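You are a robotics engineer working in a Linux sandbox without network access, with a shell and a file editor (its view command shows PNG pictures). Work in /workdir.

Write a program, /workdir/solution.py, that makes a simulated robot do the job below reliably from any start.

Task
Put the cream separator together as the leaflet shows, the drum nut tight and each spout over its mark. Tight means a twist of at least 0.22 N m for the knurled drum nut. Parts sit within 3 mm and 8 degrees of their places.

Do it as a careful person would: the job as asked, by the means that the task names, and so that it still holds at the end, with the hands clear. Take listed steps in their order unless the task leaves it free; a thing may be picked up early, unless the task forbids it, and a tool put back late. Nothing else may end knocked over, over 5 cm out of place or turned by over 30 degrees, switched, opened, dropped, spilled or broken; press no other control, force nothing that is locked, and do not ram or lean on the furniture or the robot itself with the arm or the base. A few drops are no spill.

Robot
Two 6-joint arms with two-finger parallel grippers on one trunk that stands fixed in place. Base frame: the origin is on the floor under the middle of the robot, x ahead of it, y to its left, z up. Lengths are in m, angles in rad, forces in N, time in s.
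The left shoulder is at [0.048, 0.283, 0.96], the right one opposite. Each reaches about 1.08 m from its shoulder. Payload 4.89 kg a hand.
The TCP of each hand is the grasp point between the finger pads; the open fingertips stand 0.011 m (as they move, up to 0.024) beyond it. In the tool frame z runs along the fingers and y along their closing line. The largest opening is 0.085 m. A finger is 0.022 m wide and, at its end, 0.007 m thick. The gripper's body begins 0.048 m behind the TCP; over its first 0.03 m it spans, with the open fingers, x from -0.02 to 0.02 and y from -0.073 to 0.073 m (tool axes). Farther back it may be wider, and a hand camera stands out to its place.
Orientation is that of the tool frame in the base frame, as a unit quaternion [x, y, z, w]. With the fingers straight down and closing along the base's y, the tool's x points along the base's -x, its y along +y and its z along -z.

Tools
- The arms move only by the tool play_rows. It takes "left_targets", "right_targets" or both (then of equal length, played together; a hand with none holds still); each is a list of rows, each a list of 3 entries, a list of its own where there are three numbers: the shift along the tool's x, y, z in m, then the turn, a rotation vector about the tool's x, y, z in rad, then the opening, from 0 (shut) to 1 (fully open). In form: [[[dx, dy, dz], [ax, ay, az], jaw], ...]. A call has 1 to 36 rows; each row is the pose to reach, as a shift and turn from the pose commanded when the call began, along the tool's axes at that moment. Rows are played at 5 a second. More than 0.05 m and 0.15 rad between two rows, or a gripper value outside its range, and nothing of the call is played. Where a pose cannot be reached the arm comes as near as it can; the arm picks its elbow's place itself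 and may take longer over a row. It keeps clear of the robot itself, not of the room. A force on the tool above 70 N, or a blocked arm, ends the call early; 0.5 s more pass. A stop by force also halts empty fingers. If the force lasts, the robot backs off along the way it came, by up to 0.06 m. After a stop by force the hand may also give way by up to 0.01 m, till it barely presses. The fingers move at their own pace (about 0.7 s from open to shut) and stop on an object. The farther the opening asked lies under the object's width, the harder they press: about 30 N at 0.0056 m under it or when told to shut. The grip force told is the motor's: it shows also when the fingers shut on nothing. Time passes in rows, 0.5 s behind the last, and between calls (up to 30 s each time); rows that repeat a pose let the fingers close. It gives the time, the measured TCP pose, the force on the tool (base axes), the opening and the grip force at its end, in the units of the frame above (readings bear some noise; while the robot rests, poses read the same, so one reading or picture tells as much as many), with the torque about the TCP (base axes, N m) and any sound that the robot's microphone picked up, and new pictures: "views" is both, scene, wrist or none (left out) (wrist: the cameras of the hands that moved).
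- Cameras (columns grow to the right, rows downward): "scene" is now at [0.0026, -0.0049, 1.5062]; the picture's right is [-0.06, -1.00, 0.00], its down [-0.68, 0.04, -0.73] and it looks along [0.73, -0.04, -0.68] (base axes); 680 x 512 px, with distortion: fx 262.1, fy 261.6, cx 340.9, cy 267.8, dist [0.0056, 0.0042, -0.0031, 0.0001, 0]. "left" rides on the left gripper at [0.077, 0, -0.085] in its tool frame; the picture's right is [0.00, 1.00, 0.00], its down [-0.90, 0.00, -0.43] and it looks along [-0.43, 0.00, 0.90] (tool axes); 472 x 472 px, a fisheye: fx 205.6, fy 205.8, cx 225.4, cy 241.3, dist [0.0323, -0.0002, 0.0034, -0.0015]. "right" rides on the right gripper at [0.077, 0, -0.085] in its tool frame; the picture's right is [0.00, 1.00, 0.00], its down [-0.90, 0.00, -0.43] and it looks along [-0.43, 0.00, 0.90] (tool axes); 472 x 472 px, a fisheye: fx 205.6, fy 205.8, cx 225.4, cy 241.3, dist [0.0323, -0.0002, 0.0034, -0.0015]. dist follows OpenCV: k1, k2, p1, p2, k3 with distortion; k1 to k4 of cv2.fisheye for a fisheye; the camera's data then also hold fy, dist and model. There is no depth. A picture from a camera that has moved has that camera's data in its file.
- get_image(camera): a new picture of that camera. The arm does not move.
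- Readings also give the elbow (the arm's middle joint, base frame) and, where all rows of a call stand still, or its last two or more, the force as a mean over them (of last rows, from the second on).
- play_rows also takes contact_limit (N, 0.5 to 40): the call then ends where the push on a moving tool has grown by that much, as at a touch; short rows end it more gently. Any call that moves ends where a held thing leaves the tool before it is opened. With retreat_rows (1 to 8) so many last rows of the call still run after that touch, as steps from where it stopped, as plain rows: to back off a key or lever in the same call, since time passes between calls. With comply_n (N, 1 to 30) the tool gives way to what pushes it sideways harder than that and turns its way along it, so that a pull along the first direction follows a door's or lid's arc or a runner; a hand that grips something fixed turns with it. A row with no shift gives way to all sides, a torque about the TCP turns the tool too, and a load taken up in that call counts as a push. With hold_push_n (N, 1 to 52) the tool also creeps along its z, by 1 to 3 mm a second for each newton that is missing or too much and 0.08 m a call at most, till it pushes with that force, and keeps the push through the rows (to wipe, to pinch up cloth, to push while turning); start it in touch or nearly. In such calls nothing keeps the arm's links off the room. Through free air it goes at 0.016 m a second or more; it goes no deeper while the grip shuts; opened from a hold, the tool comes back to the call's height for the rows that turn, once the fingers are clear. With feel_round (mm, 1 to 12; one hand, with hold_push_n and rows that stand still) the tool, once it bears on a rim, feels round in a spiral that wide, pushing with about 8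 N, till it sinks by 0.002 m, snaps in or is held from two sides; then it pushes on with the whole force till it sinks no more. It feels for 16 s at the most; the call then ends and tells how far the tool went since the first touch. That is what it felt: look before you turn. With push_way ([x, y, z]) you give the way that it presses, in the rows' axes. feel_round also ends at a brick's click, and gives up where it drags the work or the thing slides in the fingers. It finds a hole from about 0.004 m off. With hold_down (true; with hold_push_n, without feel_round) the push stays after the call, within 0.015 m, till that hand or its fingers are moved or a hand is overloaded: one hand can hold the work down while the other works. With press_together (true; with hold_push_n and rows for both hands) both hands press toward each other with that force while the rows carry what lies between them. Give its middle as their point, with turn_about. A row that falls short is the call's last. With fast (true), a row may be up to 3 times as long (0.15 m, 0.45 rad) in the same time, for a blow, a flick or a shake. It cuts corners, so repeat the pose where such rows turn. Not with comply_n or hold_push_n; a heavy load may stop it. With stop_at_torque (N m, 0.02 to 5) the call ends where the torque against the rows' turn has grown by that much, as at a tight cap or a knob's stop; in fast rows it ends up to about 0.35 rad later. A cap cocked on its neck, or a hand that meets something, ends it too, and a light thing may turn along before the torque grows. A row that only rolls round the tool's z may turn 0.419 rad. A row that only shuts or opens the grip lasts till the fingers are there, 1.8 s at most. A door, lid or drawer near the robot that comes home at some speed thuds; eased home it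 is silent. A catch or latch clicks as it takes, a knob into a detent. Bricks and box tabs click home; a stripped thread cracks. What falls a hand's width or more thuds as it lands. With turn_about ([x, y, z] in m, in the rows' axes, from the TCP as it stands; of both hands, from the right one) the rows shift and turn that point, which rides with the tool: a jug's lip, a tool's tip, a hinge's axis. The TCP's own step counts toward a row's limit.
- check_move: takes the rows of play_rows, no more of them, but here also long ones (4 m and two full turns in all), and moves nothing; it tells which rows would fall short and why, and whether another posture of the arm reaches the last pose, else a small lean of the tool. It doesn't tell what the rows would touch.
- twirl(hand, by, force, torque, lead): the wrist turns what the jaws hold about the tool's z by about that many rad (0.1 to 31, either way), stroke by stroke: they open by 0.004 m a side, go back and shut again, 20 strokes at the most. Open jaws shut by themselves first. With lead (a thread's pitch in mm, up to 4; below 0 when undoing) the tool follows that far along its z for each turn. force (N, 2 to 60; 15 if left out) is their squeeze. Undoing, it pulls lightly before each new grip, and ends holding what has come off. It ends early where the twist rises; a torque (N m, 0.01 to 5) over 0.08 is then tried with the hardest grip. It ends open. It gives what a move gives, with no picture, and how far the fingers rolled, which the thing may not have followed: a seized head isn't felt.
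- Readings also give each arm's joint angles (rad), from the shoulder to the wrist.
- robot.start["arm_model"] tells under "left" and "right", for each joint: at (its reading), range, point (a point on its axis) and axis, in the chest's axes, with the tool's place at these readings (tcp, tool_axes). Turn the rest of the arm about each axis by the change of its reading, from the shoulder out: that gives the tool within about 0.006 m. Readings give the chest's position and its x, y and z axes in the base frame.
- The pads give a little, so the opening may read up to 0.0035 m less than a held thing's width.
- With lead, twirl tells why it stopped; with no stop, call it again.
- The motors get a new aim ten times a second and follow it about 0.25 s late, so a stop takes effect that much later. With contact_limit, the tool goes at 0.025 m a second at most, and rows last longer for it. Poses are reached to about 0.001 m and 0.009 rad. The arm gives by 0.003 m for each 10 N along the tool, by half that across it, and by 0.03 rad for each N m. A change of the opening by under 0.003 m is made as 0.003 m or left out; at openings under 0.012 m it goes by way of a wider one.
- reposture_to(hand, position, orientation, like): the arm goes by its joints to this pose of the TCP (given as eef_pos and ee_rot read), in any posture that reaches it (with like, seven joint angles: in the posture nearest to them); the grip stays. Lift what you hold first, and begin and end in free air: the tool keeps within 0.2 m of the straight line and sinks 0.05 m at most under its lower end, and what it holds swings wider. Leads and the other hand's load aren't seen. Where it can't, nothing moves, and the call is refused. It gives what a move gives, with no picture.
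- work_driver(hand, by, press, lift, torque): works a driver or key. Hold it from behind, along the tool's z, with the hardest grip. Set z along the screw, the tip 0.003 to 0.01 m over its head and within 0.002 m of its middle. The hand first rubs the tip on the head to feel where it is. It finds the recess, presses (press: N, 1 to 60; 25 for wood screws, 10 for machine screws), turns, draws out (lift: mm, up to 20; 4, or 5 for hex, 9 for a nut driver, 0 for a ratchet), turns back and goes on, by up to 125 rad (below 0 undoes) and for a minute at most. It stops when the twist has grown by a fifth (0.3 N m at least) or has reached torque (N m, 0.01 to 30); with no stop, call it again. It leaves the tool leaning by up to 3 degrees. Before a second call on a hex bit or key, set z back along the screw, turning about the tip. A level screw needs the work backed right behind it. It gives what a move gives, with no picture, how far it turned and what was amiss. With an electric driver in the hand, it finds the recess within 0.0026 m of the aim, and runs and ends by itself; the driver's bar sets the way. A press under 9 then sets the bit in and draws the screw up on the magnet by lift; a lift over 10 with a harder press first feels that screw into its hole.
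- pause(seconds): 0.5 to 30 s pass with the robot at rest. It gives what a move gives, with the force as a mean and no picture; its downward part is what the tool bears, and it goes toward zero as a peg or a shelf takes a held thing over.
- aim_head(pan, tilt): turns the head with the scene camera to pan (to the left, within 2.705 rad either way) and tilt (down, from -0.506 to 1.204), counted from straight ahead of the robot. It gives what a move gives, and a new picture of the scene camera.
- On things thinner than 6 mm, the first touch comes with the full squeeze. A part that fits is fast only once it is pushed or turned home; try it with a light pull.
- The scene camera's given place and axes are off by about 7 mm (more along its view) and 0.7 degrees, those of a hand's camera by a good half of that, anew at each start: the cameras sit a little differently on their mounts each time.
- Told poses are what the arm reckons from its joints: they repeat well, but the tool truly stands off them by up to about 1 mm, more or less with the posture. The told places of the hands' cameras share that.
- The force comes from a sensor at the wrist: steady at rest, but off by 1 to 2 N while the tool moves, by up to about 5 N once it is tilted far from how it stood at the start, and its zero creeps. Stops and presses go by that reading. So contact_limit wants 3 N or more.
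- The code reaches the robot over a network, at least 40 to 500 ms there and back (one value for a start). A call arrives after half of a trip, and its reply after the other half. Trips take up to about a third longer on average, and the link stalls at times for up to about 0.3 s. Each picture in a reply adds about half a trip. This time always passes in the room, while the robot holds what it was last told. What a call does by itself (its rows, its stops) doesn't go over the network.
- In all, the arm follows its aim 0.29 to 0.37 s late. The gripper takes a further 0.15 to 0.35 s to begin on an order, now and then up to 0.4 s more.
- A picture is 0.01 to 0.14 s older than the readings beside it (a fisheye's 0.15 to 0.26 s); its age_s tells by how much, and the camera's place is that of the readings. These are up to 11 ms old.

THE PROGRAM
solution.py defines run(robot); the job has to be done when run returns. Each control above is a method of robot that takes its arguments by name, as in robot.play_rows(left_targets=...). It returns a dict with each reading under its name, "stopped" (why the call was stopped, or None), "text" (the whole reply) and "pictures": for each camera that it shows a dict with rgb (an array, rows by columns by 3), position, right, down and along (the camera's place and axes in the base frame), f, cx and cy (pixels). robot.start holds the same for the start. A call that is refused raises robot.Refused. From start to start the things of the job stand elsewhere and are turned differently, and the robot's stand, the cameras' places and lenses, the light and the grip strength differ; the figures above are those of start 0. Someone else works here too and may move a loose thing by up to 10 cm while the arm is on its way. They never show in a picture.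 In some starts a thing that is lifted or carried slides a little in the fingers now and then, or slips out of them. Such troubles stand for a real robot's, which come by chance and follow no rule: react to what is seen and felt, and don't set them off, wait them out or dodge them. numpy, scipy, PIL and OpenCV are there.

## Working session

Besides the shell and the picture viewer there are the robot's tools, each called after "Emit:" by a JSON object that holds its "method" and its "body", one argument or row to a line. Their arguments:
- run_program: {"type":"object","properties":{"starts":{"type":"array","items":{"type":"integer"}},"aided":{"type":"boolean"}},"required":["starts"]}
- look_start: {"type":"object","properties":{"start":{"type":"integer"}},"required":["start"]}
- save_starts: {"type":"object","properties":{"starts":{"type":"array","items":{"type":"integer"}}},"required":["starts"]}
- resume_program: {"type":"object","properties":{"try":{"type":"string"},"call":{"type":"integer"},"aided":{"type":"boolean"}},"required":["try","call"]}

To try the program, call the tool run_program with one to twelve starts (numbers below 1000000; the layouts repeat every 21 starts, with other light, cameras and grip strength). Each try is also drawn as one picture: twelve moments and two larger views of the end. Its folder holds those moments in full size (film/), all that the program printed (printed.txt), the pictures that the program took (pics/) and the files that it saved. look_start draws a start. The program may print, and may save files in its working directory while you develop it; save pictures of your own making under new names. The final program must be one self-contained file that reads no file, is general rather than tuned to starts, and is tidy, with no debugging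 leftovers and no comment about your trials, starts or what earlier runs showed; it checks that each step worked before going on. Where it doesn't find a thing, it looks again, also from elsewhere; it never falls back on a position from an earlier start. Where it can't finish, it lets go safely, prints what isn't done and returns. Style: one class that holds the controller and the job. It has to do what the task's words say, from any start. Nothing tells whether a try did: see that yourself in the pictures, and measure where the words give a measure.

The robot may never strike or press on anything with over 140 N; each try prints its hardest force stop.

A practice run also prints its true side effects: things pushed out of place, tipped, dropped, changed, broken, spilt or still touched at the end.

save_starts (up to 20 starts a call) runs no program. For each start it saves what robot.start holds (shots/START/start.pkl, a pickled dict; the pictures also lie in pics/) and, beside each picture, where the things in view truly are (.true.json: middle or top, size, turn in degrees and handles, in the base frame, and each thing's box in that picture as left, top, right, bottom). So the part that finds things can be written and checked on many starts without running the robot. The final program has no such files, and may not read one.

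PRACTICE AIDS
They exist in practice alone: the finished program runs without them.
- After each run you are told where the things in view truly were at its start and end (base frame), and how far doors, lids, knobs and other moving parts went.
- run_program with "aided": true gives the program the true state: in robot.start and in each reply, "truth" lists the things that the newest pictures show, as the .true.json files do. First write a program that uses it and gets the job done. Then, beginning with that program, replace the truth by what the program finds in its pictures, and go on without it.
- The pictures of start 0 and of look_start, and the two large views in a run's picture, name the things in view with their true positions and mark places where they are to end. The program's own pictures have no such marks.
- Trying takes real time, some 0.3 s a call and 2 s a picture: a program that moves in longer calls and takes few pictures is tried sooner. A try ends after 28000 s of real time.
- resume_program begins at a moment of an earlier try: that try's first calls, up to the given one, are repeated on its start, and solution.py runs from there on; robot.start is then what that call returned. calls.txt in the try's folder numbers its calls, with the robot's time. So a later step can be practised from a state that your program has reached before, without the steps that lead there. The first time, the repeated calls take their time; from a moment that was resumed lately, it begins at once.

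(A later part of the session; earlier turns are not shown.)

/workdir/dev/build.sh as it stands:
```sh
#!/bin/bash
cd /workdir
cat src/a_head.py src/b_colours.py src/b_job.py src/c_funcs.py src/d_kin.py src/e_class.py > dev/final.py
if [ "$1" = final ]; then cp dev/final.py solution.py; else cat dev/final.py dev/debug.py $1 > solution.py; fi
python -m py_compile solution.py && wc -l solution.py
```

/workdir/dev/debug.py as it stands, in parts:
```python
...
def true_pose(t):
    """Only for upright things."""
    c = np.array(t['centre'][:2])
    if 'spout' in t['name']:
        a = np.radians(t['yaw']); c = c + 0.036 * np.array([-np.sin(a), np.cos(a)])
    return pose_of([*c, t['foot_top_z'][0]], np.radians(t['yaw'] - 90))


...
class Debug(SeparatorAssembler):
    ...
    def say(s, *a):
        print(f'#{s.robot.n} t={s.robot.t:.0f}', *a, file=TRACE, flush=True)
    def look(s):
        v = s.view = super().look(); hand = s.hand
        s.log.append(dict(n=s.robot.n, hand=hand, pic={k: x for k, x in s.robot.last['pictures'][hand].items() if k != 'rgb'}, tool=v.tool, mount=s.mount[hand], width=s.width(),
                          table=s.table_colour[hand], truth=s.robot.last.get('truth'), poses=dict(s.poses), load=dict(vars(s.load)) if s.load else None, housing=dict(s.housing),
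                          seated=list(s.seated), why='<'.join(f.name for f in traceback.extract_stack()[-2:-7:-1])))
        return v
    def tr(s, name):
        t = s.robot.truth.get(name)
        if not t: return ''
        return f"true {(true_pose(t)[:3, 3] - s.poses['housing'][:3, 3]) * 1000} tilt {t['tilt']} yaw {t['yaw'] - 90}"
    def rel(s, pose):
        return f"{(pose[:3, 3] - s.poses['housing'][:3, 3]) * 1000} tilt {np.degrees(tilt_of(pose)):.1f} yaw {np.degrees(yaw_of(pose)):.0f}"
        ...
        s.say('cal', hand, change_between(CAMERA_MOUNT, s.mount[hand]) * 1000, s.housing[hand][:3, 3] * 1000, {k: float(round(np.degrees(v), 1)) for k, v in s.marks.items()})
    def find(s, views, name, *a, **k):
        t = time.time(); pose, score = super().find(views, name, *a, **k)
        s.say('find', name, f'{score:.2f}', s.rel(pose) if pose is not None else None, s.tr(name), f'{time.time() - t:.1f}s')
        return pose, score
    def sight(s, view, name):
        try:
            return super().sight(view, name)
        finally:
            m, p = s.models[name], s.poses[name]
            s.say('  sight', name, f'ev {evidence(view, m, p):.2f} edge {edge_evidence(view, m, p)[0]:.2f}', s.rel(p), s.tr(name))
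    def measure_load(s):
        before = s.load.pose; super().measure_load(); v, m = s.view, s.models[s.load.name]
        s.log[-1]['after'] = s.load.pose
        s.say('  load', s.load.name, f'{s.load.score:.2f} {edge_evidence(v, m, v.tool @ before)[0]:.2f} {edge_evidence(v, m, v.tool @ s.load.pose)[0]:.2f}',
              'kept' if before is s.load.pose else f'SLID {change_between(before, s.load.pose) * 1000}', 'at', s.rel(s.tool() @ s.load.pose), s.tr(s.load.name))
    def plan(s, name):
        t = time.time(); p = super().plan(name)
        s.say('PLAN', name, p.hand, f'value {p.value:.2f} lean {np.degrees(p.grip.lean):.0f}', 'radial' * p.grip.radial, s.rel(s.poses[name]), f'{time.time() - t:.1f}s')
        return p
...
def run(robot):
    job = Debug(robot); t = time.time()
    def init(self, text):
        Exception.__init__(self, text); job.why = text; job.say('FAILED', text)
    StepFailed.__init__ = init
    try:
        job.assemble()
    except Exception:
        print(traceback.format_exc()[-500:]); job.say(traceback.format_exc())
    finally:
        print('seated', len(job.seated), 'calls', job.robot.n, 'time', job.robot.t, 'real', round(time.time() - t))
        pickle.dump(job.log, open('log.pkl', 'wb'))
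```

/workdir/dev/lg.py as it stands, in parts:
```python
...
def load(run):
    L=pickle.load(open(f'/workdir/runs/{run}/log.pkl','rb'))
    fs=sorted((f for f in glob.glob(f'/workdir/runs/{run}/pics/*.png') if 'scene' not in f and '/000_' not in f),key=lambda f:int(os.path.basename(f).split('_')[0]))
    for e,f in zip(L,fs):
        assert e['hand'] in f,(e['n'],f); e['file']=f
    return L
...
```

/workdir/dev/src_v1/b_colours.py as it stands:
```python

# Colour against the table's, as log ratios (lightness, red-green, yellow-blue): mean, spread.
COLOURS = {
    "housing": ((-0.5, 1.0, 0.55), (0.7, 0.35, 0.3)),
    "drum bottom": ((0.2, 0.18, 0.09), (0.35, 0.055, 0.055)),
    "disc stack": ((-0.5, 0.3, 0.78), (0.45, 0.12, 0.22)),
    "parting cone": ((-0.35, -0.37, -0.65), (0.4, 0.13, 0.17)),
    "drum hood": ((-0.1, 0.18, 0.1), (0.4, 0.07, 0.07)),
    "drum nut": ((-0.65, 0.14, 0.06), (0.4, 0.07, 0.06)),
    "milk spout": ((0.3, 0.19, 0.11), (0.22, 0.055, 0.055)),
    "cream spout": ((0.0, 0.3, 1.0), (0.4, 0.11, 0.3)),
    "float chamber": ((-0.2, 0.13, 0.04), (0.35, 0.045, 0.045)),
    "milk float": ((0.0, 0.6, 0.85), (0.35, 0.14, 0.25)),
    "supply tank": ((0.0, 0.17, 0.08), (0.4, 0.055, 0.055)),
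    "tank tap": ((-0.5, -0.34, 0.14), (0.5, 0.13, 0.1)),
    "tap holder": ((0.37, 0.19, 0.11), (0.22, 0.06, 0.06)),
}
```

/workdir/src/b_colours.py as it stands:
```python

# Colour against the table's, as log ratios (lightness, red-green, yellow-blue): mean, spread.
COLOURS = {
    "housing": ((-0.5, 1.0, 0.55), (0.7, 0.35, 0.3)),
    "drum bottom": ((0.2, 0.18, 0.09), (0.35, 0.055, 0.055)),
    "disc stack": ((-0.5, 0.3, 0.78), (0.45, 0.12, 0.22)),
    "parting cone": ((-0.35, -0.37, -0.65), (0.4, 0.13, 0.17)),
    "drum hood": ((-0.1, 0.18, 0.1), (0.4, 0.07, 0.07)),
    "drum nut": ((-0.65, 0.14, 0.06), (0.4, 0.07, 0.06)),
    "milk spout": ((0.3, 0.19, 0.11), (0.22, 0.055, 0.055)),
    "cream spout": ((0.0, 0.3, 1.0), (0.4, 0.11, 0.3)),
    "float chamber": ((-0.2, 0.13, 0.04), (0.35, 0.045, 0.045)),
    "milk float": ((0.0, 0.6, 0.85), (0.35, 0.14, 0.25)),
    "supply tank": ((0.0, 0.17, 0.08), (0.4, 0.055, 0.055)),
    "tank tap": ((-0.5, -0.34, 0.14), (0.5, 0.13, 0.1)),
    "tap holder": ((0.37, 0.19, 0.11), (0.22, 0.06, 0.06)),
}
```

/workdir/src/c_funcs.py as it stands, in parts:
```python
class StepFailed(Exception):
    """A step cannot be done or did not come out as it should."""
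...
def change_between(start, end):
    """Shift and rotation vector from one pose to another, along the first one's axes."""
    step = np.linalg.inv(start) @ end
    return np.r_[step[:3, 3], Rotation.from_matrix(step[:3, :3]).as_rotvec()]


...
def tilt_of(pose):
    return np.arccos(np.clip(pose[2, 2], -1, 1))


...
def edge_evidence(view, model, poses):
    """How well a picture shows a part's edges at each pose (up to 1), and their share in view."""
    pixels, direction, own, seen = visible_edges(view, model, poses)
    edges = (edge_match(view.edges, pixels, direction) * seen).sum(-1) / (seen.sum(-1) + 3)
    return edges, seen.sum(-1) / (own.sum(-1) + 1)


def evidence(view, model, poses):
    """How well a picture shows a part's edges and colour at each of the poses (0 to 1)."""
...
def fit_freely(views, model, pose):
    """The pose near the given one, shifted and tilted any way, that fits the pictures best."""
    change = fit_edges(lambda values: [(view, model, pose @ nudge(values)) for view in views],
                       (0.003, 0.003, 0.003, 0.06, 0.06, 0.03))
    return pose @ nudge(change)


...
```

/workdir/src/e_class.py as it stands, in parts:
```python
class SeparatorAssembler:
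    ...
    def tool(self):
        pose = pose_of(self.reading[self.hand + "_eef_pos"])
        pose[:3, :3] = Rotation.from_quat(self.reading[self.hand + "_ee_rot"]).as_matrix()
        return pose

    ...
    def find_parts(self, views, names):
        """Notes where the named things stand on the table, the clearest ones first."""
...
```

```bash
cd /workdir; python - <<'E'
s=open('dev/debug.py').read()
a=s.index("    def find(s, views"); b=s.index("    def sight(s")
s=s[:a]+'''    def find_parts(s, views, names):
        t = time.time(); super().find_parts(views, names)
        s.say('found', f'{time.time() - t:.1f}s', 'missing', [n for n in names if n not in s.poses])
    def find_again(s, name, near=None):
        s.say('FIND AGAIN', name, near); super().find_again(name, near)
        s.say('FOUND', name, s.rel(s.poses[name]), s.tr(name))
    def check_seat(s, name):
        try:
            super().check_seat(name)
        finally:
            v, m, p = s.view, s.models[name], s.poses[name]; f = fit_freely([v], m, p)
            s.say('  check', name, f'ev {evidence(v, m, p):.2f} edge {edge_evidence(v, m, p)[0]:.2f} share {edge_evidence(v, m, p)[1]:.2f} fit {edge_evidence(v, m, f)[0]:.2f}', change_between(p, f) * 1000, s.tr(name))
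    def twirl(s, **k):
        r = super().twirl(**k); s.say('  twirl', k, r, s.rel(s.tool()), 'T', np.array(s.reading[s.hand + '_wrist_torque']) * 1000); return r
'''+s[b:]
s=s.replace("v, m = s.view, s.models[s.load.name]","v, m = s.view, s.load.model")
s=s.replace("""f'value {p.value:.2f} lean {np.degrees(p.grip.lean):.0f}', 'radial' * p.grip.radial,""","""f'value {p.value:.2f} detour {p.detour} w {p.width * 1000:.0f} lean {180 - np.degrees(tilt_of(p.tool)):.0f} world {180 - np.degrees(tilt_of(s.poses[name] @ p.tool)):.0f}', 'radial' * p.radial,""")
s=s.replace("load=dict(vars(s.load)) if s.load else None","load=dict(name=s.load.name, pose=s.load.pose, score=s.load.score, width=s.load.grip.width) if s.load else None")
s=s.replace("""    StepFailed.__init__ = init
""","""    StepFailed.__init__ = init
    plain = globals()['locate']
    def locate(views, model, *a):
        t = time.time(); pose, score = plain(views, model, *a)
        job.say('  locate', model.name, f'{score:.2f}', job.rel(pose), job.tr(model.name), f'{time.time() - t:.1f}s'); return pose, score
    globals()['locate'] = locate
""")
s=s.replace("""        return f"true {(true_pose(t)[:3, 3] - s.poses['housing'][:3, 3]) * 1000} tilt {t['tilt']} yaw {t['yaw'] - 90}\"""","""        return f"true {(true_pose(t)[:3, 3] - s.poses['housing'][:3, 3]) * 1000} tilt {t['tilt']} yaw {t['yaw'] - 90}\"""")
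open('dev/debug.py','w').write(s)
E
dev/build.sh; python - <<'E'
import pickle
L=pickle.load(open('/workdir/runs/010_start0/log.pkl','rb'))
print(L[20]['truth'][:3])
E
```

```text
1685 solution.py
[{'name': 'drum bottom', 'centre': [0.8, 0.0, 0.855], 'size': [0.092, 0.092, 0.078], 'yaw': -29.0, 'tilt': 0, 'foot_top_z': [0.816, 0.894]}, {'name': 'disc stack', 'centre': [0.759, 0.311, 0.764], 'size': [0.066, 0.066, 0.048], 'yaw': -93.0, 'tilt': 0, 'foot_top_z': [0.74, 0.788]}, {'name': 'parting cone', 'centre': [0.653, 0.379, 0.758], 'size': [0.075, 0.073, 0.036], 'yaw': 26.0, 'tilt': 0, 'foot_top_z': [0.74, 0.776]}]
```

Emit:
{"method": "run_program", "body": {
  "starts": [0,2,4,6,9,13],
  "aided": true
}}

```text
start 0: the program ran to its end; ended at 894 s after 341 calls; force stops 0; side effects: none; picture: runs/012_start0/film.png
truly, at the start (base frame, m): drum bottom middle [0.929, 0.132, 0.779], turned -19.0 degrees; disc stack middle [0.759, 0.311, 0.764], turned -93.0 degrees; parting cone middle [0.653, 0.379, 0.758], turned 26.0 degrees; drum hood middle [0.731, 0.171, 0.77], turned -83.0 degrees; milk spout middle [0.672, -0.231, 0.754], turned 3.0 degrees; cream spout middle [0.971, 0.342, 0.754], turned -63.0 degrees; float chamber middle [0.855, -0.197, 0.76], turned 97.0 degrees; milk float middle [0.808, 0.419, 0.752], turned -101.0 degrees; supply tank middle [0.961, -0.466, 0.781], turned 110.0 degrees; tank tap middle [0.73, -0.507, 0.785], turned -147.0 degrees; knurled drum nut middle [0.804, 0.528, 0.747], turned -7.0 degrees; tap holder middle [0.695, -0.39, 0.756], turned -90.0 degrees
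truly, at the end (base frame, m): drum bottom middle [0.8, 0.0, 0.855], turned -30.0 degrees; drum hood middle [0.8, 0.0, 0.852], turned -69.0 degrees; milk spout middle [0.672, -0.231, 0.754], turned 3.0 degrees; cream spout middle [0.971, 0.342, 0.754], turned -63.0 degrees; float chamber middle [0.855, -0.197, 0.76], turned 97.0 degrees; milk float middle [0.808, 0.419, 0.752], turned -101.0 degrees; supply tank middle [0.961, -0.466, 0.781], turned 110.0 degrees; tank tap middle [0.73, -0.507, 0.785], turned -147.0 degrees; knurled drum nut middle [0.8, 0.0, 0.891], turned 64.0 degrees; tap holder middle [0.695, -0.39, 0.756], turned -90.0 degrees; leaflet middle [1.145, -0.125, 0.873], turned -87.0 degrees
Trying again: the drum nut has not come tight.
Trying again: there is no way to take hold of the drum nut.
Trying again: there is no way to take hold of the drum nut.
Trying again: there is no way to take hold of the drum nut.
Trying again: the drum nut is not where it was.
Trying again: there is no way to take hold of the drum nut.
Trying again: the drum nut is not where it was.
Trying again: there is no way to take hold of the drum nut.
Trying again: the drum nut is not where it was.
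Trying again: the drum nut is not between the fingers.
Trying again: there is no way to take hold of the drum nut.
Trying again: the drum nut is not where it was.
Traceback (most recent call last):
  File "solution.py", line 1680, in run
    job.assemble()
    ~~~~~~~~~~~~^^
  File "solution.py", line 1563, in assemble
    self.install(name)
    ~~~~~~~~~~~~^^^^^^
  File "solution.py", line 1549, in install
    raise StepFailed(f"the {name} could not be seated")
<run_path>.StepFailed: the drum nut could not be seated

seated 4 calls 341 time 893.5 real 987

start 2: the program ran to its end; ended at 1043 s after 418 calls; force stops 0; side effects: none; picture: runs/012_start2/film.png
truly, at the start (base frame, m): drum bottom middle [0.655, 0.0, 0.779], turned 84.0 degrees; disc stack middle [0.738, 0.194, 0.764], turned 133.0 degrees; parting cone middle [0.772, 0.326, 0.758], turned -76.0 degrees; drum hood middle [0.941, 0.017, 0.77], turned 25.0 degrees; milk spout middle [0.667, -0.215, 0.754], turned 31.0 degrees; cream spout middle [0.992, 0.319, 0.754], turned 83.0 degrees; float chamber middle [0.865, -0.144, 0.76], turned -94.0 degrees; milk float middle [0.632, 0.411, 0.752], turned -119.0 degrees; supply tank middle [0.931, -0.373, 0.781], turned -113.0 degrees; tank tap middle [0.748, -0.536, 0.785], turned -91.0 degrees; knurled drum nut middle [0.834, 0.502, 0.747], turned 77.0 degrees; tap holder middle [0.695, -0.39, 0.756], turned -90.0 degrees
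truly, at the end (base frame, m): milk spout middle [0.777, 0.028, 0.854], turned -141.0 degrees; cream spout middle [0.777, -0.027, 0.876], turned -41.0 degrees; float chamber middle [0.8, 0.0, 0.904], turned -68.0 degrees; milk float middle [0.8, 0.0, 0.913], turned -39.0 degrees; supply tank middle [0.8, 0.0, 0.959], turned -94.0 degrees; tank tap middle [0.8, 0.0, 0.977], turned -50.0 degrees; tap holder middle [0.695, -0.39, 0.756], turned -90.0 degrees
Trying again: the cream spout slipped out of the fingers.
Trying again: the float chamber slipped out of the fingers.
Trying again: the float chamber is not where it was.
Trying again: the float chamber is not where it was.
Trying again: the float chamber is not where it was.
seated 11 calls 418 time 1043.0 real 1219

start 4: the program ran to its end; ended at 921 s after 408 calls; force stops 0; side effects: none; picture: runs/012_start4/film.png
truly, at the start (base frame, m): drum bottom middle [0.953, -0.057, 0.779], turned -24.0 degrees; disc stack middle [0.804, 0.156, 0.764], turned 84.0 degrees; parting cone middle [0.648, 0.327, 0.758], turned -32.0 degrees; drum hood middle [0.641, -0.061, 0.77], turned 108.0 degrees; milk spout middle [0.695, -0.303, 0.754], turned -38.0 degrees; cream spout middle [1.023, 0.126, 0.754], turned 108.0 degrees; float chamber middle [0.949, -0.292, 0.76], turned 96.0 degrees; milk float middle [0.751, 0.059, 0.752], turned 137.0 degrees; supply tank middle [0.862, -0.568, 0.781], turned 117.0 degrees; tank tap middle [0.974, -0.397, 0.785], turned 42.0 degrees; knurled drum nut middle [0.854, 0.338, 0.747], turned -42.0 degrees; tap holder middle [0.695, -0.49, 0.756], turned -90.0 degrees
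truly, at the end (base frame, m): milk spout middle [0.777, -0.072, 0.854], turned -141.0 degrees; cream spout middle [0.777, -0.127, 0.876], turned -41.0 degrees; float chamber middle [0.8, -0.1, 0.904], turned 106.0 degrees; milk float middle [0.8, -0.1, 0.913], turned 117.0 degrees; supply tank middle [0.8, -0.1, 0.959], turned 148.0 degrees; tank tap middle [0.8, -0.1, 0.977], turned 12.0 degrees; tap holder middle [0.695, -0.49, 0.756], turned -90.0 degrees
Trying again: the milk spout does not go down to its seat.
seated 11 calls 408 time 921.4 real 1153

start 6: the program ran to its end; ended at 151 s after 66 calls; force stops 0; side effects: none; picture: runs/012_start6/film.png
truly, at the start (base frame, m): drum bottom middle [0.662, 0.189, 0.779], turned 83.0 degrees; disc stack middle [0.661, -0.028, 0.764], turned -99.0 degrees; parting cone middle [0.67, 0.402, 0.758], turned -14.0 degrees; drum hood middle [0.778, 0.132, 0.77], turned 6.0 degrees; milk spout middle [0.7, -0.22, 0.754], turned 5.0 degrees; cream spout middle [0.927, 0.274, 0.754], turned -171.0 degrees; float chamber middle [0.862, -0.289, 0.76], turned -90.0 degrees; milk float middle [0.981, 0.087, 0.752], turned -81.0 degrees; supply tank middle [0.869, -0.533, 0.781], turned 162.0 degrees; tank tap middle [0.611, -0.356, 0.75], turned -155.0 degrees; knurled drum nut middle [1.057, 0.152, 0.747], turned 172.0 degrees; tap holder middle [0.663, -0.404, 0.756], turned -119.0 degrees
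truly, at the end (base frame, m): drum bottom middle [0.662, 0.189, 0.779], turned 83.0 degrees; disc stack middle [0.661, -0.028, 0.764], turned -99.0 degrees; parting cone middle [0.67, 0.402, 0.758], turned -14.0 degrees; drum hood middle [0.778, 0.132, 0.77], turned 6.0 degrees; milk spout middle [0.7, -0.22, 0.754], turned 5.0 degrees; cream spout middle [0.927, 0.274, 0.754], turned -171.0 degrees; float chamber middle [0.862, -0.289, 0.76], turned -90.0 degrees; milk float middle [0.981, 0.087, 0.752], turned -81.0 degrees; supply tank middle [0.869, -0.533, 0.781], turned 162.0 degrees; tank tap middle [0.611, -0.356, 0.75], turned -155.0 degrees; knurled drum nut middle [1.057, 0.152, 0.747], turned 172.0 degrees; tap holder middle [0.663, -0.404, 0.756], turned -119.0 degrees
 relief_of(known), guesses, self.random)
                  ~~~~~~^^^^^^^^^^^^^^^^^^^^^^^^^^^^^^^^^^^^^^^^^^^^^^^^^^^^^^^^^^^^^
  File "solution.py", line 1676, in locate
    t = time.time(); pose, score = plain(views, model, *a)
                                   ~~~~~^^^^^^^^^^^^^^^^^^
  File "solution.py", line 727, in locate
    guesses[agreement(views, body, guesses).argmax(), None]])
            ~~~~~~~~~~~~~~~~~~~~~~~~~~~~~~~~~~~~~~^^
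ValueError: attempt to get argmax of an empty sequence

seated 0 calls 66 time 150.4 real 150

start 9: the program ran to its end; ended at 894 s after 358 calls; force stops 0; side effects: none; picture: runs/012_start9/film.png
truly, at the start (base frame, m): drum bottom middle [0.708, 0.2, 0.779], turned 155.0 degrees; disc stack middle [0.855, 0.229, 0.764], turned 97.0 degrees; parting cone middle [0.827, 0.524, 0.758], turned 133.0 degrees; drum hood middle [0.858, 0.119, 0.77], turned 94.0 degrees; milk spout middle [0.696, -0.033, 0.754], turned 176.0 degrees; cream spout middle [1.103, 0.292, 0.754], turned 107.0 degrees; float chamber middle [0.711, -0.255, 0.76], turned -11.0 degrees; milk float middle [0.839, 0.333, 0.752], turned 60.0 degrees; supply tank middle [0.961, -0.344, 0.781], turned 105.0 degrees; tank tap middle [0.809, -0.424, 0.785], turned 31.0 degrees; knurled drum nut middle [0.762, 0.349, 0.747], turned -36.0 degrees
truly, at the end (base frame, m): drum bottom middle [0.85, 0.0, 0.855], turned 150.0 degrees; drum hood middle [0.851, 0.0, 0.852], turned 127.0 degrees; milk spout middle [0.696, -0.033, 0.754], turned 176.0 degrees; cream spout middle [1.103, 0.292, 0.754], turned 107.0 degrees; float chamber middle [0.711, -0.255, 0.76], turned -11.0 degrees; milk float middle [0.839, 0.333, 0.752], turned 60.0 degrees; supply tank middle [0.961, -0.344, 0.781], turned 105.0 degrees; tank tap middle [0.809, -0.424, 0.785], turned 31.0 degrees; knurled drum nut middle [0.822, 0.024, 0.854], turned -144.0 degrees; tap holder middle [0.745, -0.39, 0.756], turned -90.0 degrees
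Trying again: the parting cone slipped out of the fingers.
Trying again: the drum nut has not come tight.
Trying again: the drum nut is not where it was.
Trying again: there is no way to take hold of the drum nut.
Trying again: there is no way to take hold of the drum nut.
Trying again: the drum nut is not where it was.
Trying again: there is no way to take hold of the drum nut.
Trying again: there is no way to take hold of the drum nut.
Trying again: the drum nut is not where it was.
Trying again: the drum nut is not where it was.
Trying again: there is no way to take hold of the drum nut.
Trying again: the drum nut is not where it was.
Trying again: there is no way to take hold of the drum nut.
Traceback (most recent call last):
  File "solution.py", line 1680, in run
    job.assemble()
    ~~~~~~~~~~~~^^
  File "solution.py", line 1563, in assemble
    self.install(name)
    ~~~~~~~~~~~~^^^^^^
  File "solution.py", line 1549, in install
    raise StepFailed(f"the {name} could not be seated")
<run_path>.StepFailed: the drum nut could not be seated

seated 4 calls 358 time 893.5 real 891

start 13: the program ran to its end; ended at 1395 s after 534 calls; force stops 0; side effects: none; picture: runs/012_start13/film.png
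truly, at the start (base frame, m): drum bottom middle [0.671, -0.063, 0.779], turned -174.0 degrees; disc stack middle [0.639, 0.318, 0.764], turned -134.0 degrees; parting cone middle [0.701, 0.111, 0.758], turned 13.0 degrees; drum hood middle [0.833, 0.138, 0.77], turned 174.0 degrees; milk spout middle [0.671, -0.233, 0.754], turned 177.0 degrees; cream spout middle [1.075, 0.124, 0.754], turned -9.0 degrees; float chamber middle [0.938, -0.311, 0.76], turned -2.0 degrees; milk float middle [0.874, 0.38, 0.752], turned -71.0 degrees; supply tank middle [0.92, -0.572, 0.781], turned -110.0 degrees; tank tap middle [0.784, -0.36, 0.785], turned 43.0 degrees; knurled drum nut middle [0.843, 0.226, 0.747], turned 164.0 degrees; tap holder middle [0.695, -0.49, 0.756], turned -90.0 degrees
truly, at the end (base frame, m): drum hood middle [0.801, -0.1, 0.852], turned 172.0 degrees; milk spout middle [0.778, -0.072, 0.854], turned -140.0 degrees; cream spout middle [1.095, 0.104, 0.754], turned -2.0 degrees; float chamber middle [0.938, -0.311, 0.76], turned -2.0 degrees; milk float middle [0.874, 0.38, 0.752], turned -71.0 degrees; supply tank middle [0.92, -0.572, 0.781], turned -110.0 degrees; tank tap middle [0.784, -0.36, 0.785], turned 43.0 degrees; knurled drum nut middle [0.8, -0.1, 0.889], turned 115.0 degrees; tap holder middle [0.695, -0.49, 0.756], turned -90.0 degrees; leaflet middle [1.15, -0.229, 0.873], turned -90.0 degrees
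Trying again: the milk spout does not go down to its seat.
Trying again: the milk spout is not where it was.
Trying again: the fingers met something on their way to the cream spout.
Trying again: the fingers met something on their way to the cream spout.
Trying again: the fingers met something on their way to the cream spout.
Trying again: the fingers met something on their way to the cream spout.
Trying again: the fingers met something on their way to the cream spout.
Trying again: the fingers met something on their way to the cream spout.
Trying again: the fingers met something on their way to the cream spout.
Trying again: the fingers met something on their way to the cream spout.
Trying again: the fingers met something on their way to the cream spout.
Trying again: the fingers met something on their way to the cream spout.
Trying again: there is no way to take hold of the cream spout.
Trying again: there is no way to take hold of the cream spout.
Traceback (most recent call last):
  File "solution.py", line 1680, in run
    job.assemble()
    ~~~~~~~~~~~~^^
  File "solution.py", line 1563, in assemble
    self.install(name)
    ~~~~~~~~~~~~^^^^^^
  File "solution.py", line 1549, in install
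    raise StepFailed(f"the {name} could not be seated")
<run_path>.StepFailed: the cream spout could not be seated

seated 6 calls 534 time 1394.4 real 1519
```

```bash
cd /workdir; cut -c1-260 runs/012_start0/trace.txt | sed -n 1,130p
```

```text
#15 t=38 cal left [-2.7  1.4 -3.4 -7.7  9.2  5.3] [799.3   0.  740. ] {'milk spout': 129.5}
#34 t=75 cal right [-0.6  3.6 -1.5 -0.9 -1.2  0.4] [800.   -0.2 740. ] {'milk spout': 129.5, 'cream spout': 229.5}
#40 t=84 found 19.6s missing []
#40 t=84 PLAN drum bottom left value 1.64 detour 0 w 20 lean 8 world 8  [128.5 131.3   0. ] tilt 0.0 yaw -0 4.3s
#44 t=105   sight drum bottom ev 0.54 edge 0.73 [128.4 131.4   0. ] tilt 0.0 yaw 0 true [129.  132.2   0. ] tilt 0 yaw -109.0
#48 t=110   sight drum bottom ev 0.52 edge 0.69 [128.7 131.7   0. ] tilt 0.0 yaw 0 true [129.  132.2   0. ] tilt 0 yaw -109.0
#49 t=114   guarded False off goal [-0.4 -0.2  0.3] F [1.  0.1 0.4]
#50 t=116   jaw 0 -> 20.0 grip 29.5 F [0.7 0.2 0.6]
#53 t=118   load drum bottom 0.78 0.75 0.75 kept at [128.9 131.5  24.7] tilt 0.1 yaw 0 true [129.  131.2  25. ] tilt 0 yaw -109.0
#55 t=123   load drum bottom 0.78 0.75 0.75 kept at [ -1.    0.3 118.4] tilt 0.3 yaw -10 true [ -1.    0.2 118. ] tilt 0 yaw -119.0
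#59 t=127   load drum bottom 0.78 0.77 0.77 kept at [ -1.    1.5 113. ] tilt 0.3 yaw -10 true [ -0.    1.2 113. ] tilt 0 yaw -119.0
#61 t=134   guarded True off goal [ 0.5 -0.2  4.9] F [ 0.3 -1.2 -0.3]
#62 t=136   jaw 34 -> 34.0 grip 0.1 F [ 0.1 -1.  -0.2]
#64 t=138   check drum bottom ev 0.53 edge 0.78 share 1.00 fit 0.77 [ 0.2 -0.   1.1 -2.5  0.6  2.7] true [-0.   0.2 76. ] tilt 0 yaw -119.0
#64 t=138 SEATED drum bottom true [-0.   0.2 76. ] tilt 0 yaw -119.0
#64 t=138 PLAN disc stack left value 0.84 detour 0 w 28 lean 0 world 0  [-40.8 311.2   0. ] tilt 0.0 yaw -0 1.4s
#67 t=144   sight disc stack ev 0.43 edge 0.70 [-41.8 310.5   0. ] tilt 0.0 yaw -0 true [-41.  311.2   0. ] tilt 0 yaw -183.0
#71 t=149   sight disc stack ev 0.43 edge 0.74 [-41.8 310.8   0. ] tilt 0.0 yaw -0 true [-41.  311.2   0. ] tilt 0 yaw -183.0
#72 t=152   guarded False off goal [-0.4  0.1  0.4] F [ 1.4 -0.3  0.6]
#73 t=154   jaw 0 -> 28.0 grip 30.1 F [1.1 0.  0.7]
#76 t=156   load disc stack 0.77 0.75 0.75 kept at [-42.1 311.2  24.6] tilt 0.2 yaw 0 true [-41.  311.2  25. ] tilt 0 yaw -183.0
#78 t=162   load disc stack 0.77 0.74 0.74 kept at [ -1.1   0.2 165.4] tilt 0.2 yaw -20 true [ -1.    0.2 165. ] tilt 0 yaw -202.0
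#82 t=166   load disc stack 0.77 0.75 0.75 kept at [ -1.2   0.3 159.6] tilt 0.2 yaw -20 true [ -1.    0.2 160. ] tilt 0 yaw -202.0
#85 t=178   guarded True off goal [-0.7  0.2  5. ] F [ 1.5 -0.6  0.2]
#86 t=180   jaw 42 -> 42.4 grip 0.0 F [ 1.4 -0.6  0.3]
#88 t=182   check disc stack ev 0.21 edge 0.72 share 0.89 fit 0.77 [ 0.5 -0.5 -2.5  0.6  4.3 -6. ] true [-1.   0.2 82. ] tilt 0 yaw -202.0
#88 t=182 SEATED disc stack true [-1.   0.2 82. ] tilt 0 yaw -202.0
#88 t=182 PLAN parting cone left value 0.99 detour 0 w 33 lean 0 world 0  [-146.8  379.8    0. ] tilt 0.0 yaw -0 0.7s
#91 t=189   sight parting cone ev 0.54 edge 0.69 [-148.   378.9    0. ] tilt 0.0 yaw -0 true [-147.   379.2    0. ] tilt 0 yaw -64.0
#95 t=193   sight parting cone ev 0.49 edge 0.66 [-148.3  378.7    0. ] tilt 0.0 yaw -0 true [-147.   379.2    0. ] tilt 0 yaw -64.0
#96 t=196   guarded False off goal [ 0.4 -0.3  0.4] F [ 0.9  0.1 -0.4]
#97 t=198   jaw 0 -> 32.8 grip 28.4 F [ 0.8 -0.2  0.8]
#100 t=200   load parting cone 0.77 0.69 0.69 kept at [-147.9  378.7   24.9] tilt 0.1 yaw -0 true [-147.   379.2   25. ] tilt 0 yaw -64.0
#102 t=208   load parting cone 0.77 0.67 0.67 kept at [ -0.   -0.4 166.7] tilt 0.1 yaw -30 true [ -0.   -0.8 167. ] tilt 0 yaw -94.0
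#106 t=212   load parting cone 0.77 0.67 0.67 kept at [  0.1   0.9 158.9] tilt 0.1 yaw -30 true [ -0.    0.2 159. ] tilt 0 yaw -94.0
#108 t=221   guarded True off goal [0.4 0.3 4.6] F [ 1.3 -0.1  0.8]
#109 t=223   jaw 47 -> 46.8 grip 0.1 F [1.2 0.  0.8]
#111 t=225   check parting cone ev 0.40 edge 0.61 share 0.83 fit 0.62 [ 0.6  0.  -0.8 -2.   2.5 -0.4] true [-0.   0.2 97. ] tilt 0 yaw -94.0
#111 t=225 SEATED parting cone true [-0.   0.2 97. ] tilt 0 yaw -94.0
#111 t=225 PLAN drum hood left value 1.14 detour 0 w 42 lean 0 world 0  [-68.6 171.6   0. ] tilt 0.0 yaw -0 1.0s
#114 t=231   sight drum hood ev 0.40 edge 0.64 [-69.1 170.9   0. ] tilt 0.0 yaw -0 true [-69.  171.2   0. ] tilt 0 yaw -173.0
#116 t=233   sight drum hood ev 0.38 edge 0.64 [-69.  170.7   0. ] tilt 0.0 yaw -0 true [-69.  171.2   0. ] tilt 0 yaw -173.0
#117 t=236   guarded False off goal [ 0.2  0.1 -0.2] F [ 1.9 -0.4 -0.6]
#118 t=238   jaw 0 -> 42.4 grip 29.9 F [ 1.3 -0.4  0.3]
#121 t=241   load drum hood 0.79 0.75 0.75 kept at [-69.4 170.9  25. ] tilt 0.1 yaw -0 true [-69.  171.2  25. ] tilt 0 yaw -173.0
#123 t=246   load drum hood 0.79 0.61 0.61 kept at [ -0.5  -0.1 165.2] tilt 0.0 yaw 10 true [ -0.    0.2 165. ] tilt 0 yaw -163.0
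#126 t=249   load drum hood 0.79 0.63 0.63 kept at [ -0.4  -0.2 160.3] tilt 0.0 yaw 10 true [ -0.    0.2 160. ] tilt 0 yaw -163.0
#129 t=260   guarded True off goal [-0.2 -0.1  5. ] F [ 1.4  0.  -0.5]
#130 t=262   jaw 56 -> 56.8 grip 0.1 F [ 1.3 -0.4 -0.5]
#132 t=265   check drum hood ev 0.21 edge 0.67 share 0.93 fit 0.68 [ -0.   -0.2   1.1   0.6 -10.4 -27.4] true [-0.   0.2 82. ] tilt 0 yaw -163.0
#132 t=265 SEATED drum hood true [-0.   0.2 82. ] tilt 0 yaw -163.0
#132 t=265 PLAN drum nut left value 1.05 detour 0 w 36 lean 0 world 0  [  4.5 528.2   0. ] tilt 0.0 yaw 0 0.3s
#135 t=272   sight drum nut ev 0.49 edge 0.77 [  3.9 528.    0. ] tilt 0.0 yaw 0 true [  4.  528.2   0. ] tilt 0 yaw -97.0
#138 t=275   sight drum nut ev 0.41 edge 0.73 [  4.1 528.    0. ] tilt 0.0 yaw 0 true [  4.  528.2   0. ] tilt 0 yaw -97.0
#139 t=278   guarded False off goal [-0.3  0.1  0.2] F [ 1.3 -0.5  0.3]
#140 t=280   jaw 0 -> 35.6 grip 29.6 F [ 1.4 -0.5  0.5]
#143 t=282   load drum nut 0.76 0.62 0.62 kept at [  3.6 528.2  24.9] tilt 0.0 yaw 0 true [  4.  528.2  25. ] tilt 0 yaw -97.0
#145 t=290   load drum nut 0.76 0.56 0.65 SLID [ 0.   0.  -0.1 -7.6 30.1  0.1] at [ -2.4   0.9 167.7] tilt 1.7 yaw -30 true [ -2.    0.2 168. ] tilt 0 yaw -127.0
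#149 t=294   load drum nut 0.76 0.51 0.68 SLID [   1.2    0.2    0.5   40.4 -155.7   -0.3] at [  0.4   0.3 160.2] tilt 9.3 yaw -30 true [ -1.    0.2 160. ] tilt 2 yaw -127.0
#153 t=299   load drum nut 0.76 0.65 0.65 kept at [ -1.8   1.  159.7] tilt 0.3 yaw -30 true [ -2.    1.2 157. ] tilt 7 yaw -128.0
#155 t=302   guarded True off goal [ 0.4 -0.5 15.9] F [ 1.5 -2.7 -1.2]
   #157 twirl  ['fingers rolled: 16.406', 'strokes: 6']
#157 t=374   twirl {'by': 20, 'torque': 0.33, 'lead': 1.7} None [  2.2  -0.9 178. ] tilt 172.5 yaw 11 T [100. 280.  10.]
   #158 twirl  ['fingers rolled: 11.188', 'strokes: 5', 'stopped: the grip shut on nothing']
#158 t=440   twirl {'by': 20, 'torque': 0.33, 'lead': 1.7} the grip shut on nothing [  6.3   1.6 182.8] tilt 172.1 yaw 125 T [110. 120. -10.]
#158 t=440 FAILED the drum nut has not come tight
#158 t=440 RECOVER the drum nut has not come tight
#159 t=442   jaw 14 -> 13.6 grip 0.1 F [ 0.1 -1.4  0.7]
#160 t=444 FIND AGAIN drum nut [0.8 0.  0.9]
#172 t=467   locate drum nut 0.48 [  24.3 -149.    21. ] tilt 114.2 yaw -54 true [ -0.    0.2 144. ] tilt 0 yaw -26.0 5.5s
#172 t=467 FOUND drum nut [  17.9 -138.    15.3] tilt 65.8 yaw -60 true [ -0.    0.2 144. ] tilt 0 yaw -26.0
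#172 t=467 FAILED there is no way to take hold of the drum nut
#172 t=467 RECOVER there is no way to take hold of the drum nut
#173 t=474   jaw 85 -> 84.8 grip 0.0 F [ 1.1 -0.5 -1. ]
#174 t=477 FIND AGAIN drum nut [ 0.8 -0.1  0.8]
#187 t=506   locate drum nut 0.44 [  97.6 -224.7   20.7] tilt 63.7 yaw -42 true [ -0.    0.2 144. ] tilt 0 yaw -26.0 5.9s
#187 t=506 FOUND drum nut [  97.6 -224.7   20.7] tilt 63.7 yaw -30 true [ -0.    0.2 144. ] tilt 0 yaw -26.0
#187 t=506 FAILED there is no way to take hold of the drum nut
#187 t=506 RECOVER there is no way to take hold of the drum nut
#188 t=514   jaw 85 -> 85.2 grip 0.0 F [ 0.6  0.  -0.3]
#189 t=516 FIND AGAIN drum nut [ 0.9 -0.2  0.8]
#202 t=545   locate drum nut 0.42 [  42.8 -159.5   36.4] tilt 53.8 yaw 109 true [ -0.    0.2 144. ] tilt 0 yaw -26.0 6.0s
#202 t=545 FOUND drum nut [  42.8 -159.5   36.4] tilt 53.8 yaw 107 true [ -0.    0.2 144. ] tilt 0 yaw -26.0
#202 t=545 FAILED there is no way to take hold of the drum nut
#202 t=545 RECOVER there is no way to take hold of the drum nut
#203 t=554   jaw 85 -> 85.2 grip 0.1 F [ 0.4 -0.4 -0.7]
#204 t=556 FIND AGAIN drum nut [ 0.8 -0.2  0.8]
#217 t=585   locate drum nut 0.42 [  91.8 -202.6   39.4] tilt 58.3 yaw -27 true [ -0.    0.2 144. ] tilt 0 yaw -26.0 6.0s
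#217 t=585 FOUND drum nut [  91.8 -202.6   39.4] tilt 58.3 yaw -9 true [ -0.    0.2 144. ] tilt 0 yaw -26.0
#217 t=585 PLAN drum nut right value -4.06 detour 1 w 36 lean 48 world 10  [  91.8 -202.6   39.4] tilt 58.3 yaw -9 0.8s
#220 t=595 FAILED the drum nut is not where it was
#220 t=595   sight drum nut ev 0.00 edge 0.00 [  91.8 -202.6   39.4] tilt 58.3 yaw -9 true [ -0.    0.2 144. ] tilt 0 yaw -26.0
#220 t=595 RECOVER the drum nut is not where it was
#221 t=598   jaw 64 -> 64.4 grip 0.0 F [ 0.7 -1.   0.5]
#222 t=600 FIND AGAIN drum nut [ 0.9 -0.2  0.8]
#235 t=630   locate drum nut 0.38 [ 109.2 -197.2   13.1] tilt 71.9 yaw -4 true [ -0.    0.2 144. ] tilt 0 yaw -26.0 5.9s
#235 t=630 FOUND drum nut [ 109.2 -197.2   13.1] tilt 71.9 yaw 1 true [ -0.    0.2 144. ] tilt 0 yaw -26.0
#235 t=630 FAILED there is no way to take hold of the drum nut
#235 t=630 RECOVER there is no way to take hold of the drum nut
#236 t=638   jaw 85 -> 85.2 grip 0.1 F [ 0.3 -0.6 -0.4]
#237 t=641 FIND AGAIN drum nut [ 0.9 -0.2  0.8]
#250 t=670   locate drum nut 0.38 [  38.2 -161.8   38.4] tilt 56.9 yaw 118 true [ -0.    0.2 144. ] tilt 0 yaw -26.0 5.8s
#250 t=670 FOUND drum nut [  38.2 -161.8   38.4] tilt 56.9 yaw 116 true [ -0.    0.2 144. ] tilt 0 yaw -26.0
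#250 t=670 PLAN drum nut right value -4.04 detour 1 w 36 lean 48 world 9  [  38.2 -161.8   38.4] tilt 56.9 yaw 116 0.8s
#254 t=687 FAILED the drum nut is not where it was
#254 t=687   sight drum nut ev 0.01 edge 0.02 [  38.2 -161.8   38.4] tilt 56.9 yaw 116 true [ -0.    0.2 144. ] tilt 0 yaw -26.0
#254 t=687 RECOVER the drum nut is not where it was
#255 t=689   jaw 64 -> 64.4 grip 0.1 F [ 0.7 -0.8  0. ]
#256 t=691 FIND AGAIN drum nut [ 0.8 -0.2  0.8]
#268 t=712   locate drum nut 0.46 [ 109.8 -230.7   22.8] tilt 110.2 yaw -38 true [ -0.    0.2 144. ] tilt 0 yaw -26.0 5.8s
#268 t=712 FOUND drum nut [  98.7 -223.7   18. ] tilt 69.8 yaw -32 true [ -0.    0.2 144. ] tilt 0 yaw -26.0
#268 t=712 FAILED there is no way to take hold of the drum nut
#268 t=712 RECOVER there is no way to take hold of the drum nut
#269 t=720   jaw 85 -> 85.2 grip 0.1 F [ 0.6 -0.8  0. ]
#270 t=722 FIND AGAIN drum nut [ 0.9 -0.2  0.8]
#283 t=752   locate drum nut 0.43 [  45.2 -152.1   51.4] tilt 125.9 yaw 123 true [ -0.    0.2 144. ] tilt 0 yaw -26.0 5.9s
#283 t=752 FOUND drum nut [  47.7 -163.1   43.2] tilt 54.1 yaw 102 true [ -0.    0.2 144. ] tilt 0 yaw -26.0
#283 t=752 PLAN drum nut right value -3.75 detour 1 w 36 lean 48 world 6  [  47.7 -163.1   43.2] tilt 54.1 yaw 102 0.9s
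#287 t=770 FAILED the drum nut is not where it was
#287 t=770   sight drum nut ev 0.01 edge 0.01 [  47.7 -163.1   43.2] tilt 54.1 yaw 102 true [ -0.    0.2 144. ] tilt 0 yaw -26.0
#287 t=770 RECOVER the drum nut is not where it was
#288 t=772   jaw 64 -> 64.4 grip 0.0 F [ 0.9 -0.9  0. ]
#289 t=774 FIND AGAIN drum nut [ 0.8 -0.2  0.8]
#301 t=795   locate drum nut 0.41 [  88.  -196.1   48. ] tilt 60.6 yaw -20 true [ -0.    0.2 144. ] tilt 0 yaw -26.0 5.5s
#301 t=795 FOUND drum nut [  88.  -196.1   48. ] tilt 60.6 yaw -4 true [ -0.    0.2 144. ] tilt 0 yaw -26.0
#301 t=795 PLAN drum nut right value -3.99 detour 1 w 36 lean 64 world 3  [  88.  -196.1   48. ] tilt 60.6 yaw -4 0.7s
#304 t=809   sight drum nut ev 0.29 edge 0.41 [  87.9 -195.9   48. ] tilt 60.6 yaw -6 true [ -0.    0.2 144. ] tilt 0 yaw -26.0
#307 t=812   sight drum nut ev 0.27 edge 0.44 [  87.3 -196.4   48. ] tilt 60.6 yaw -7 true [ -0.    0.2 144. ] tilt 0 yaw -26.0
#308 t=815   guarded False off goal [-0.2 -0.   0.3] F [ 0.6 -0.3  0. ]
#309 t=817   jaw 0 -> 0.0 grip 23.9 F [ 0.2 -0.2 -0.2]
```

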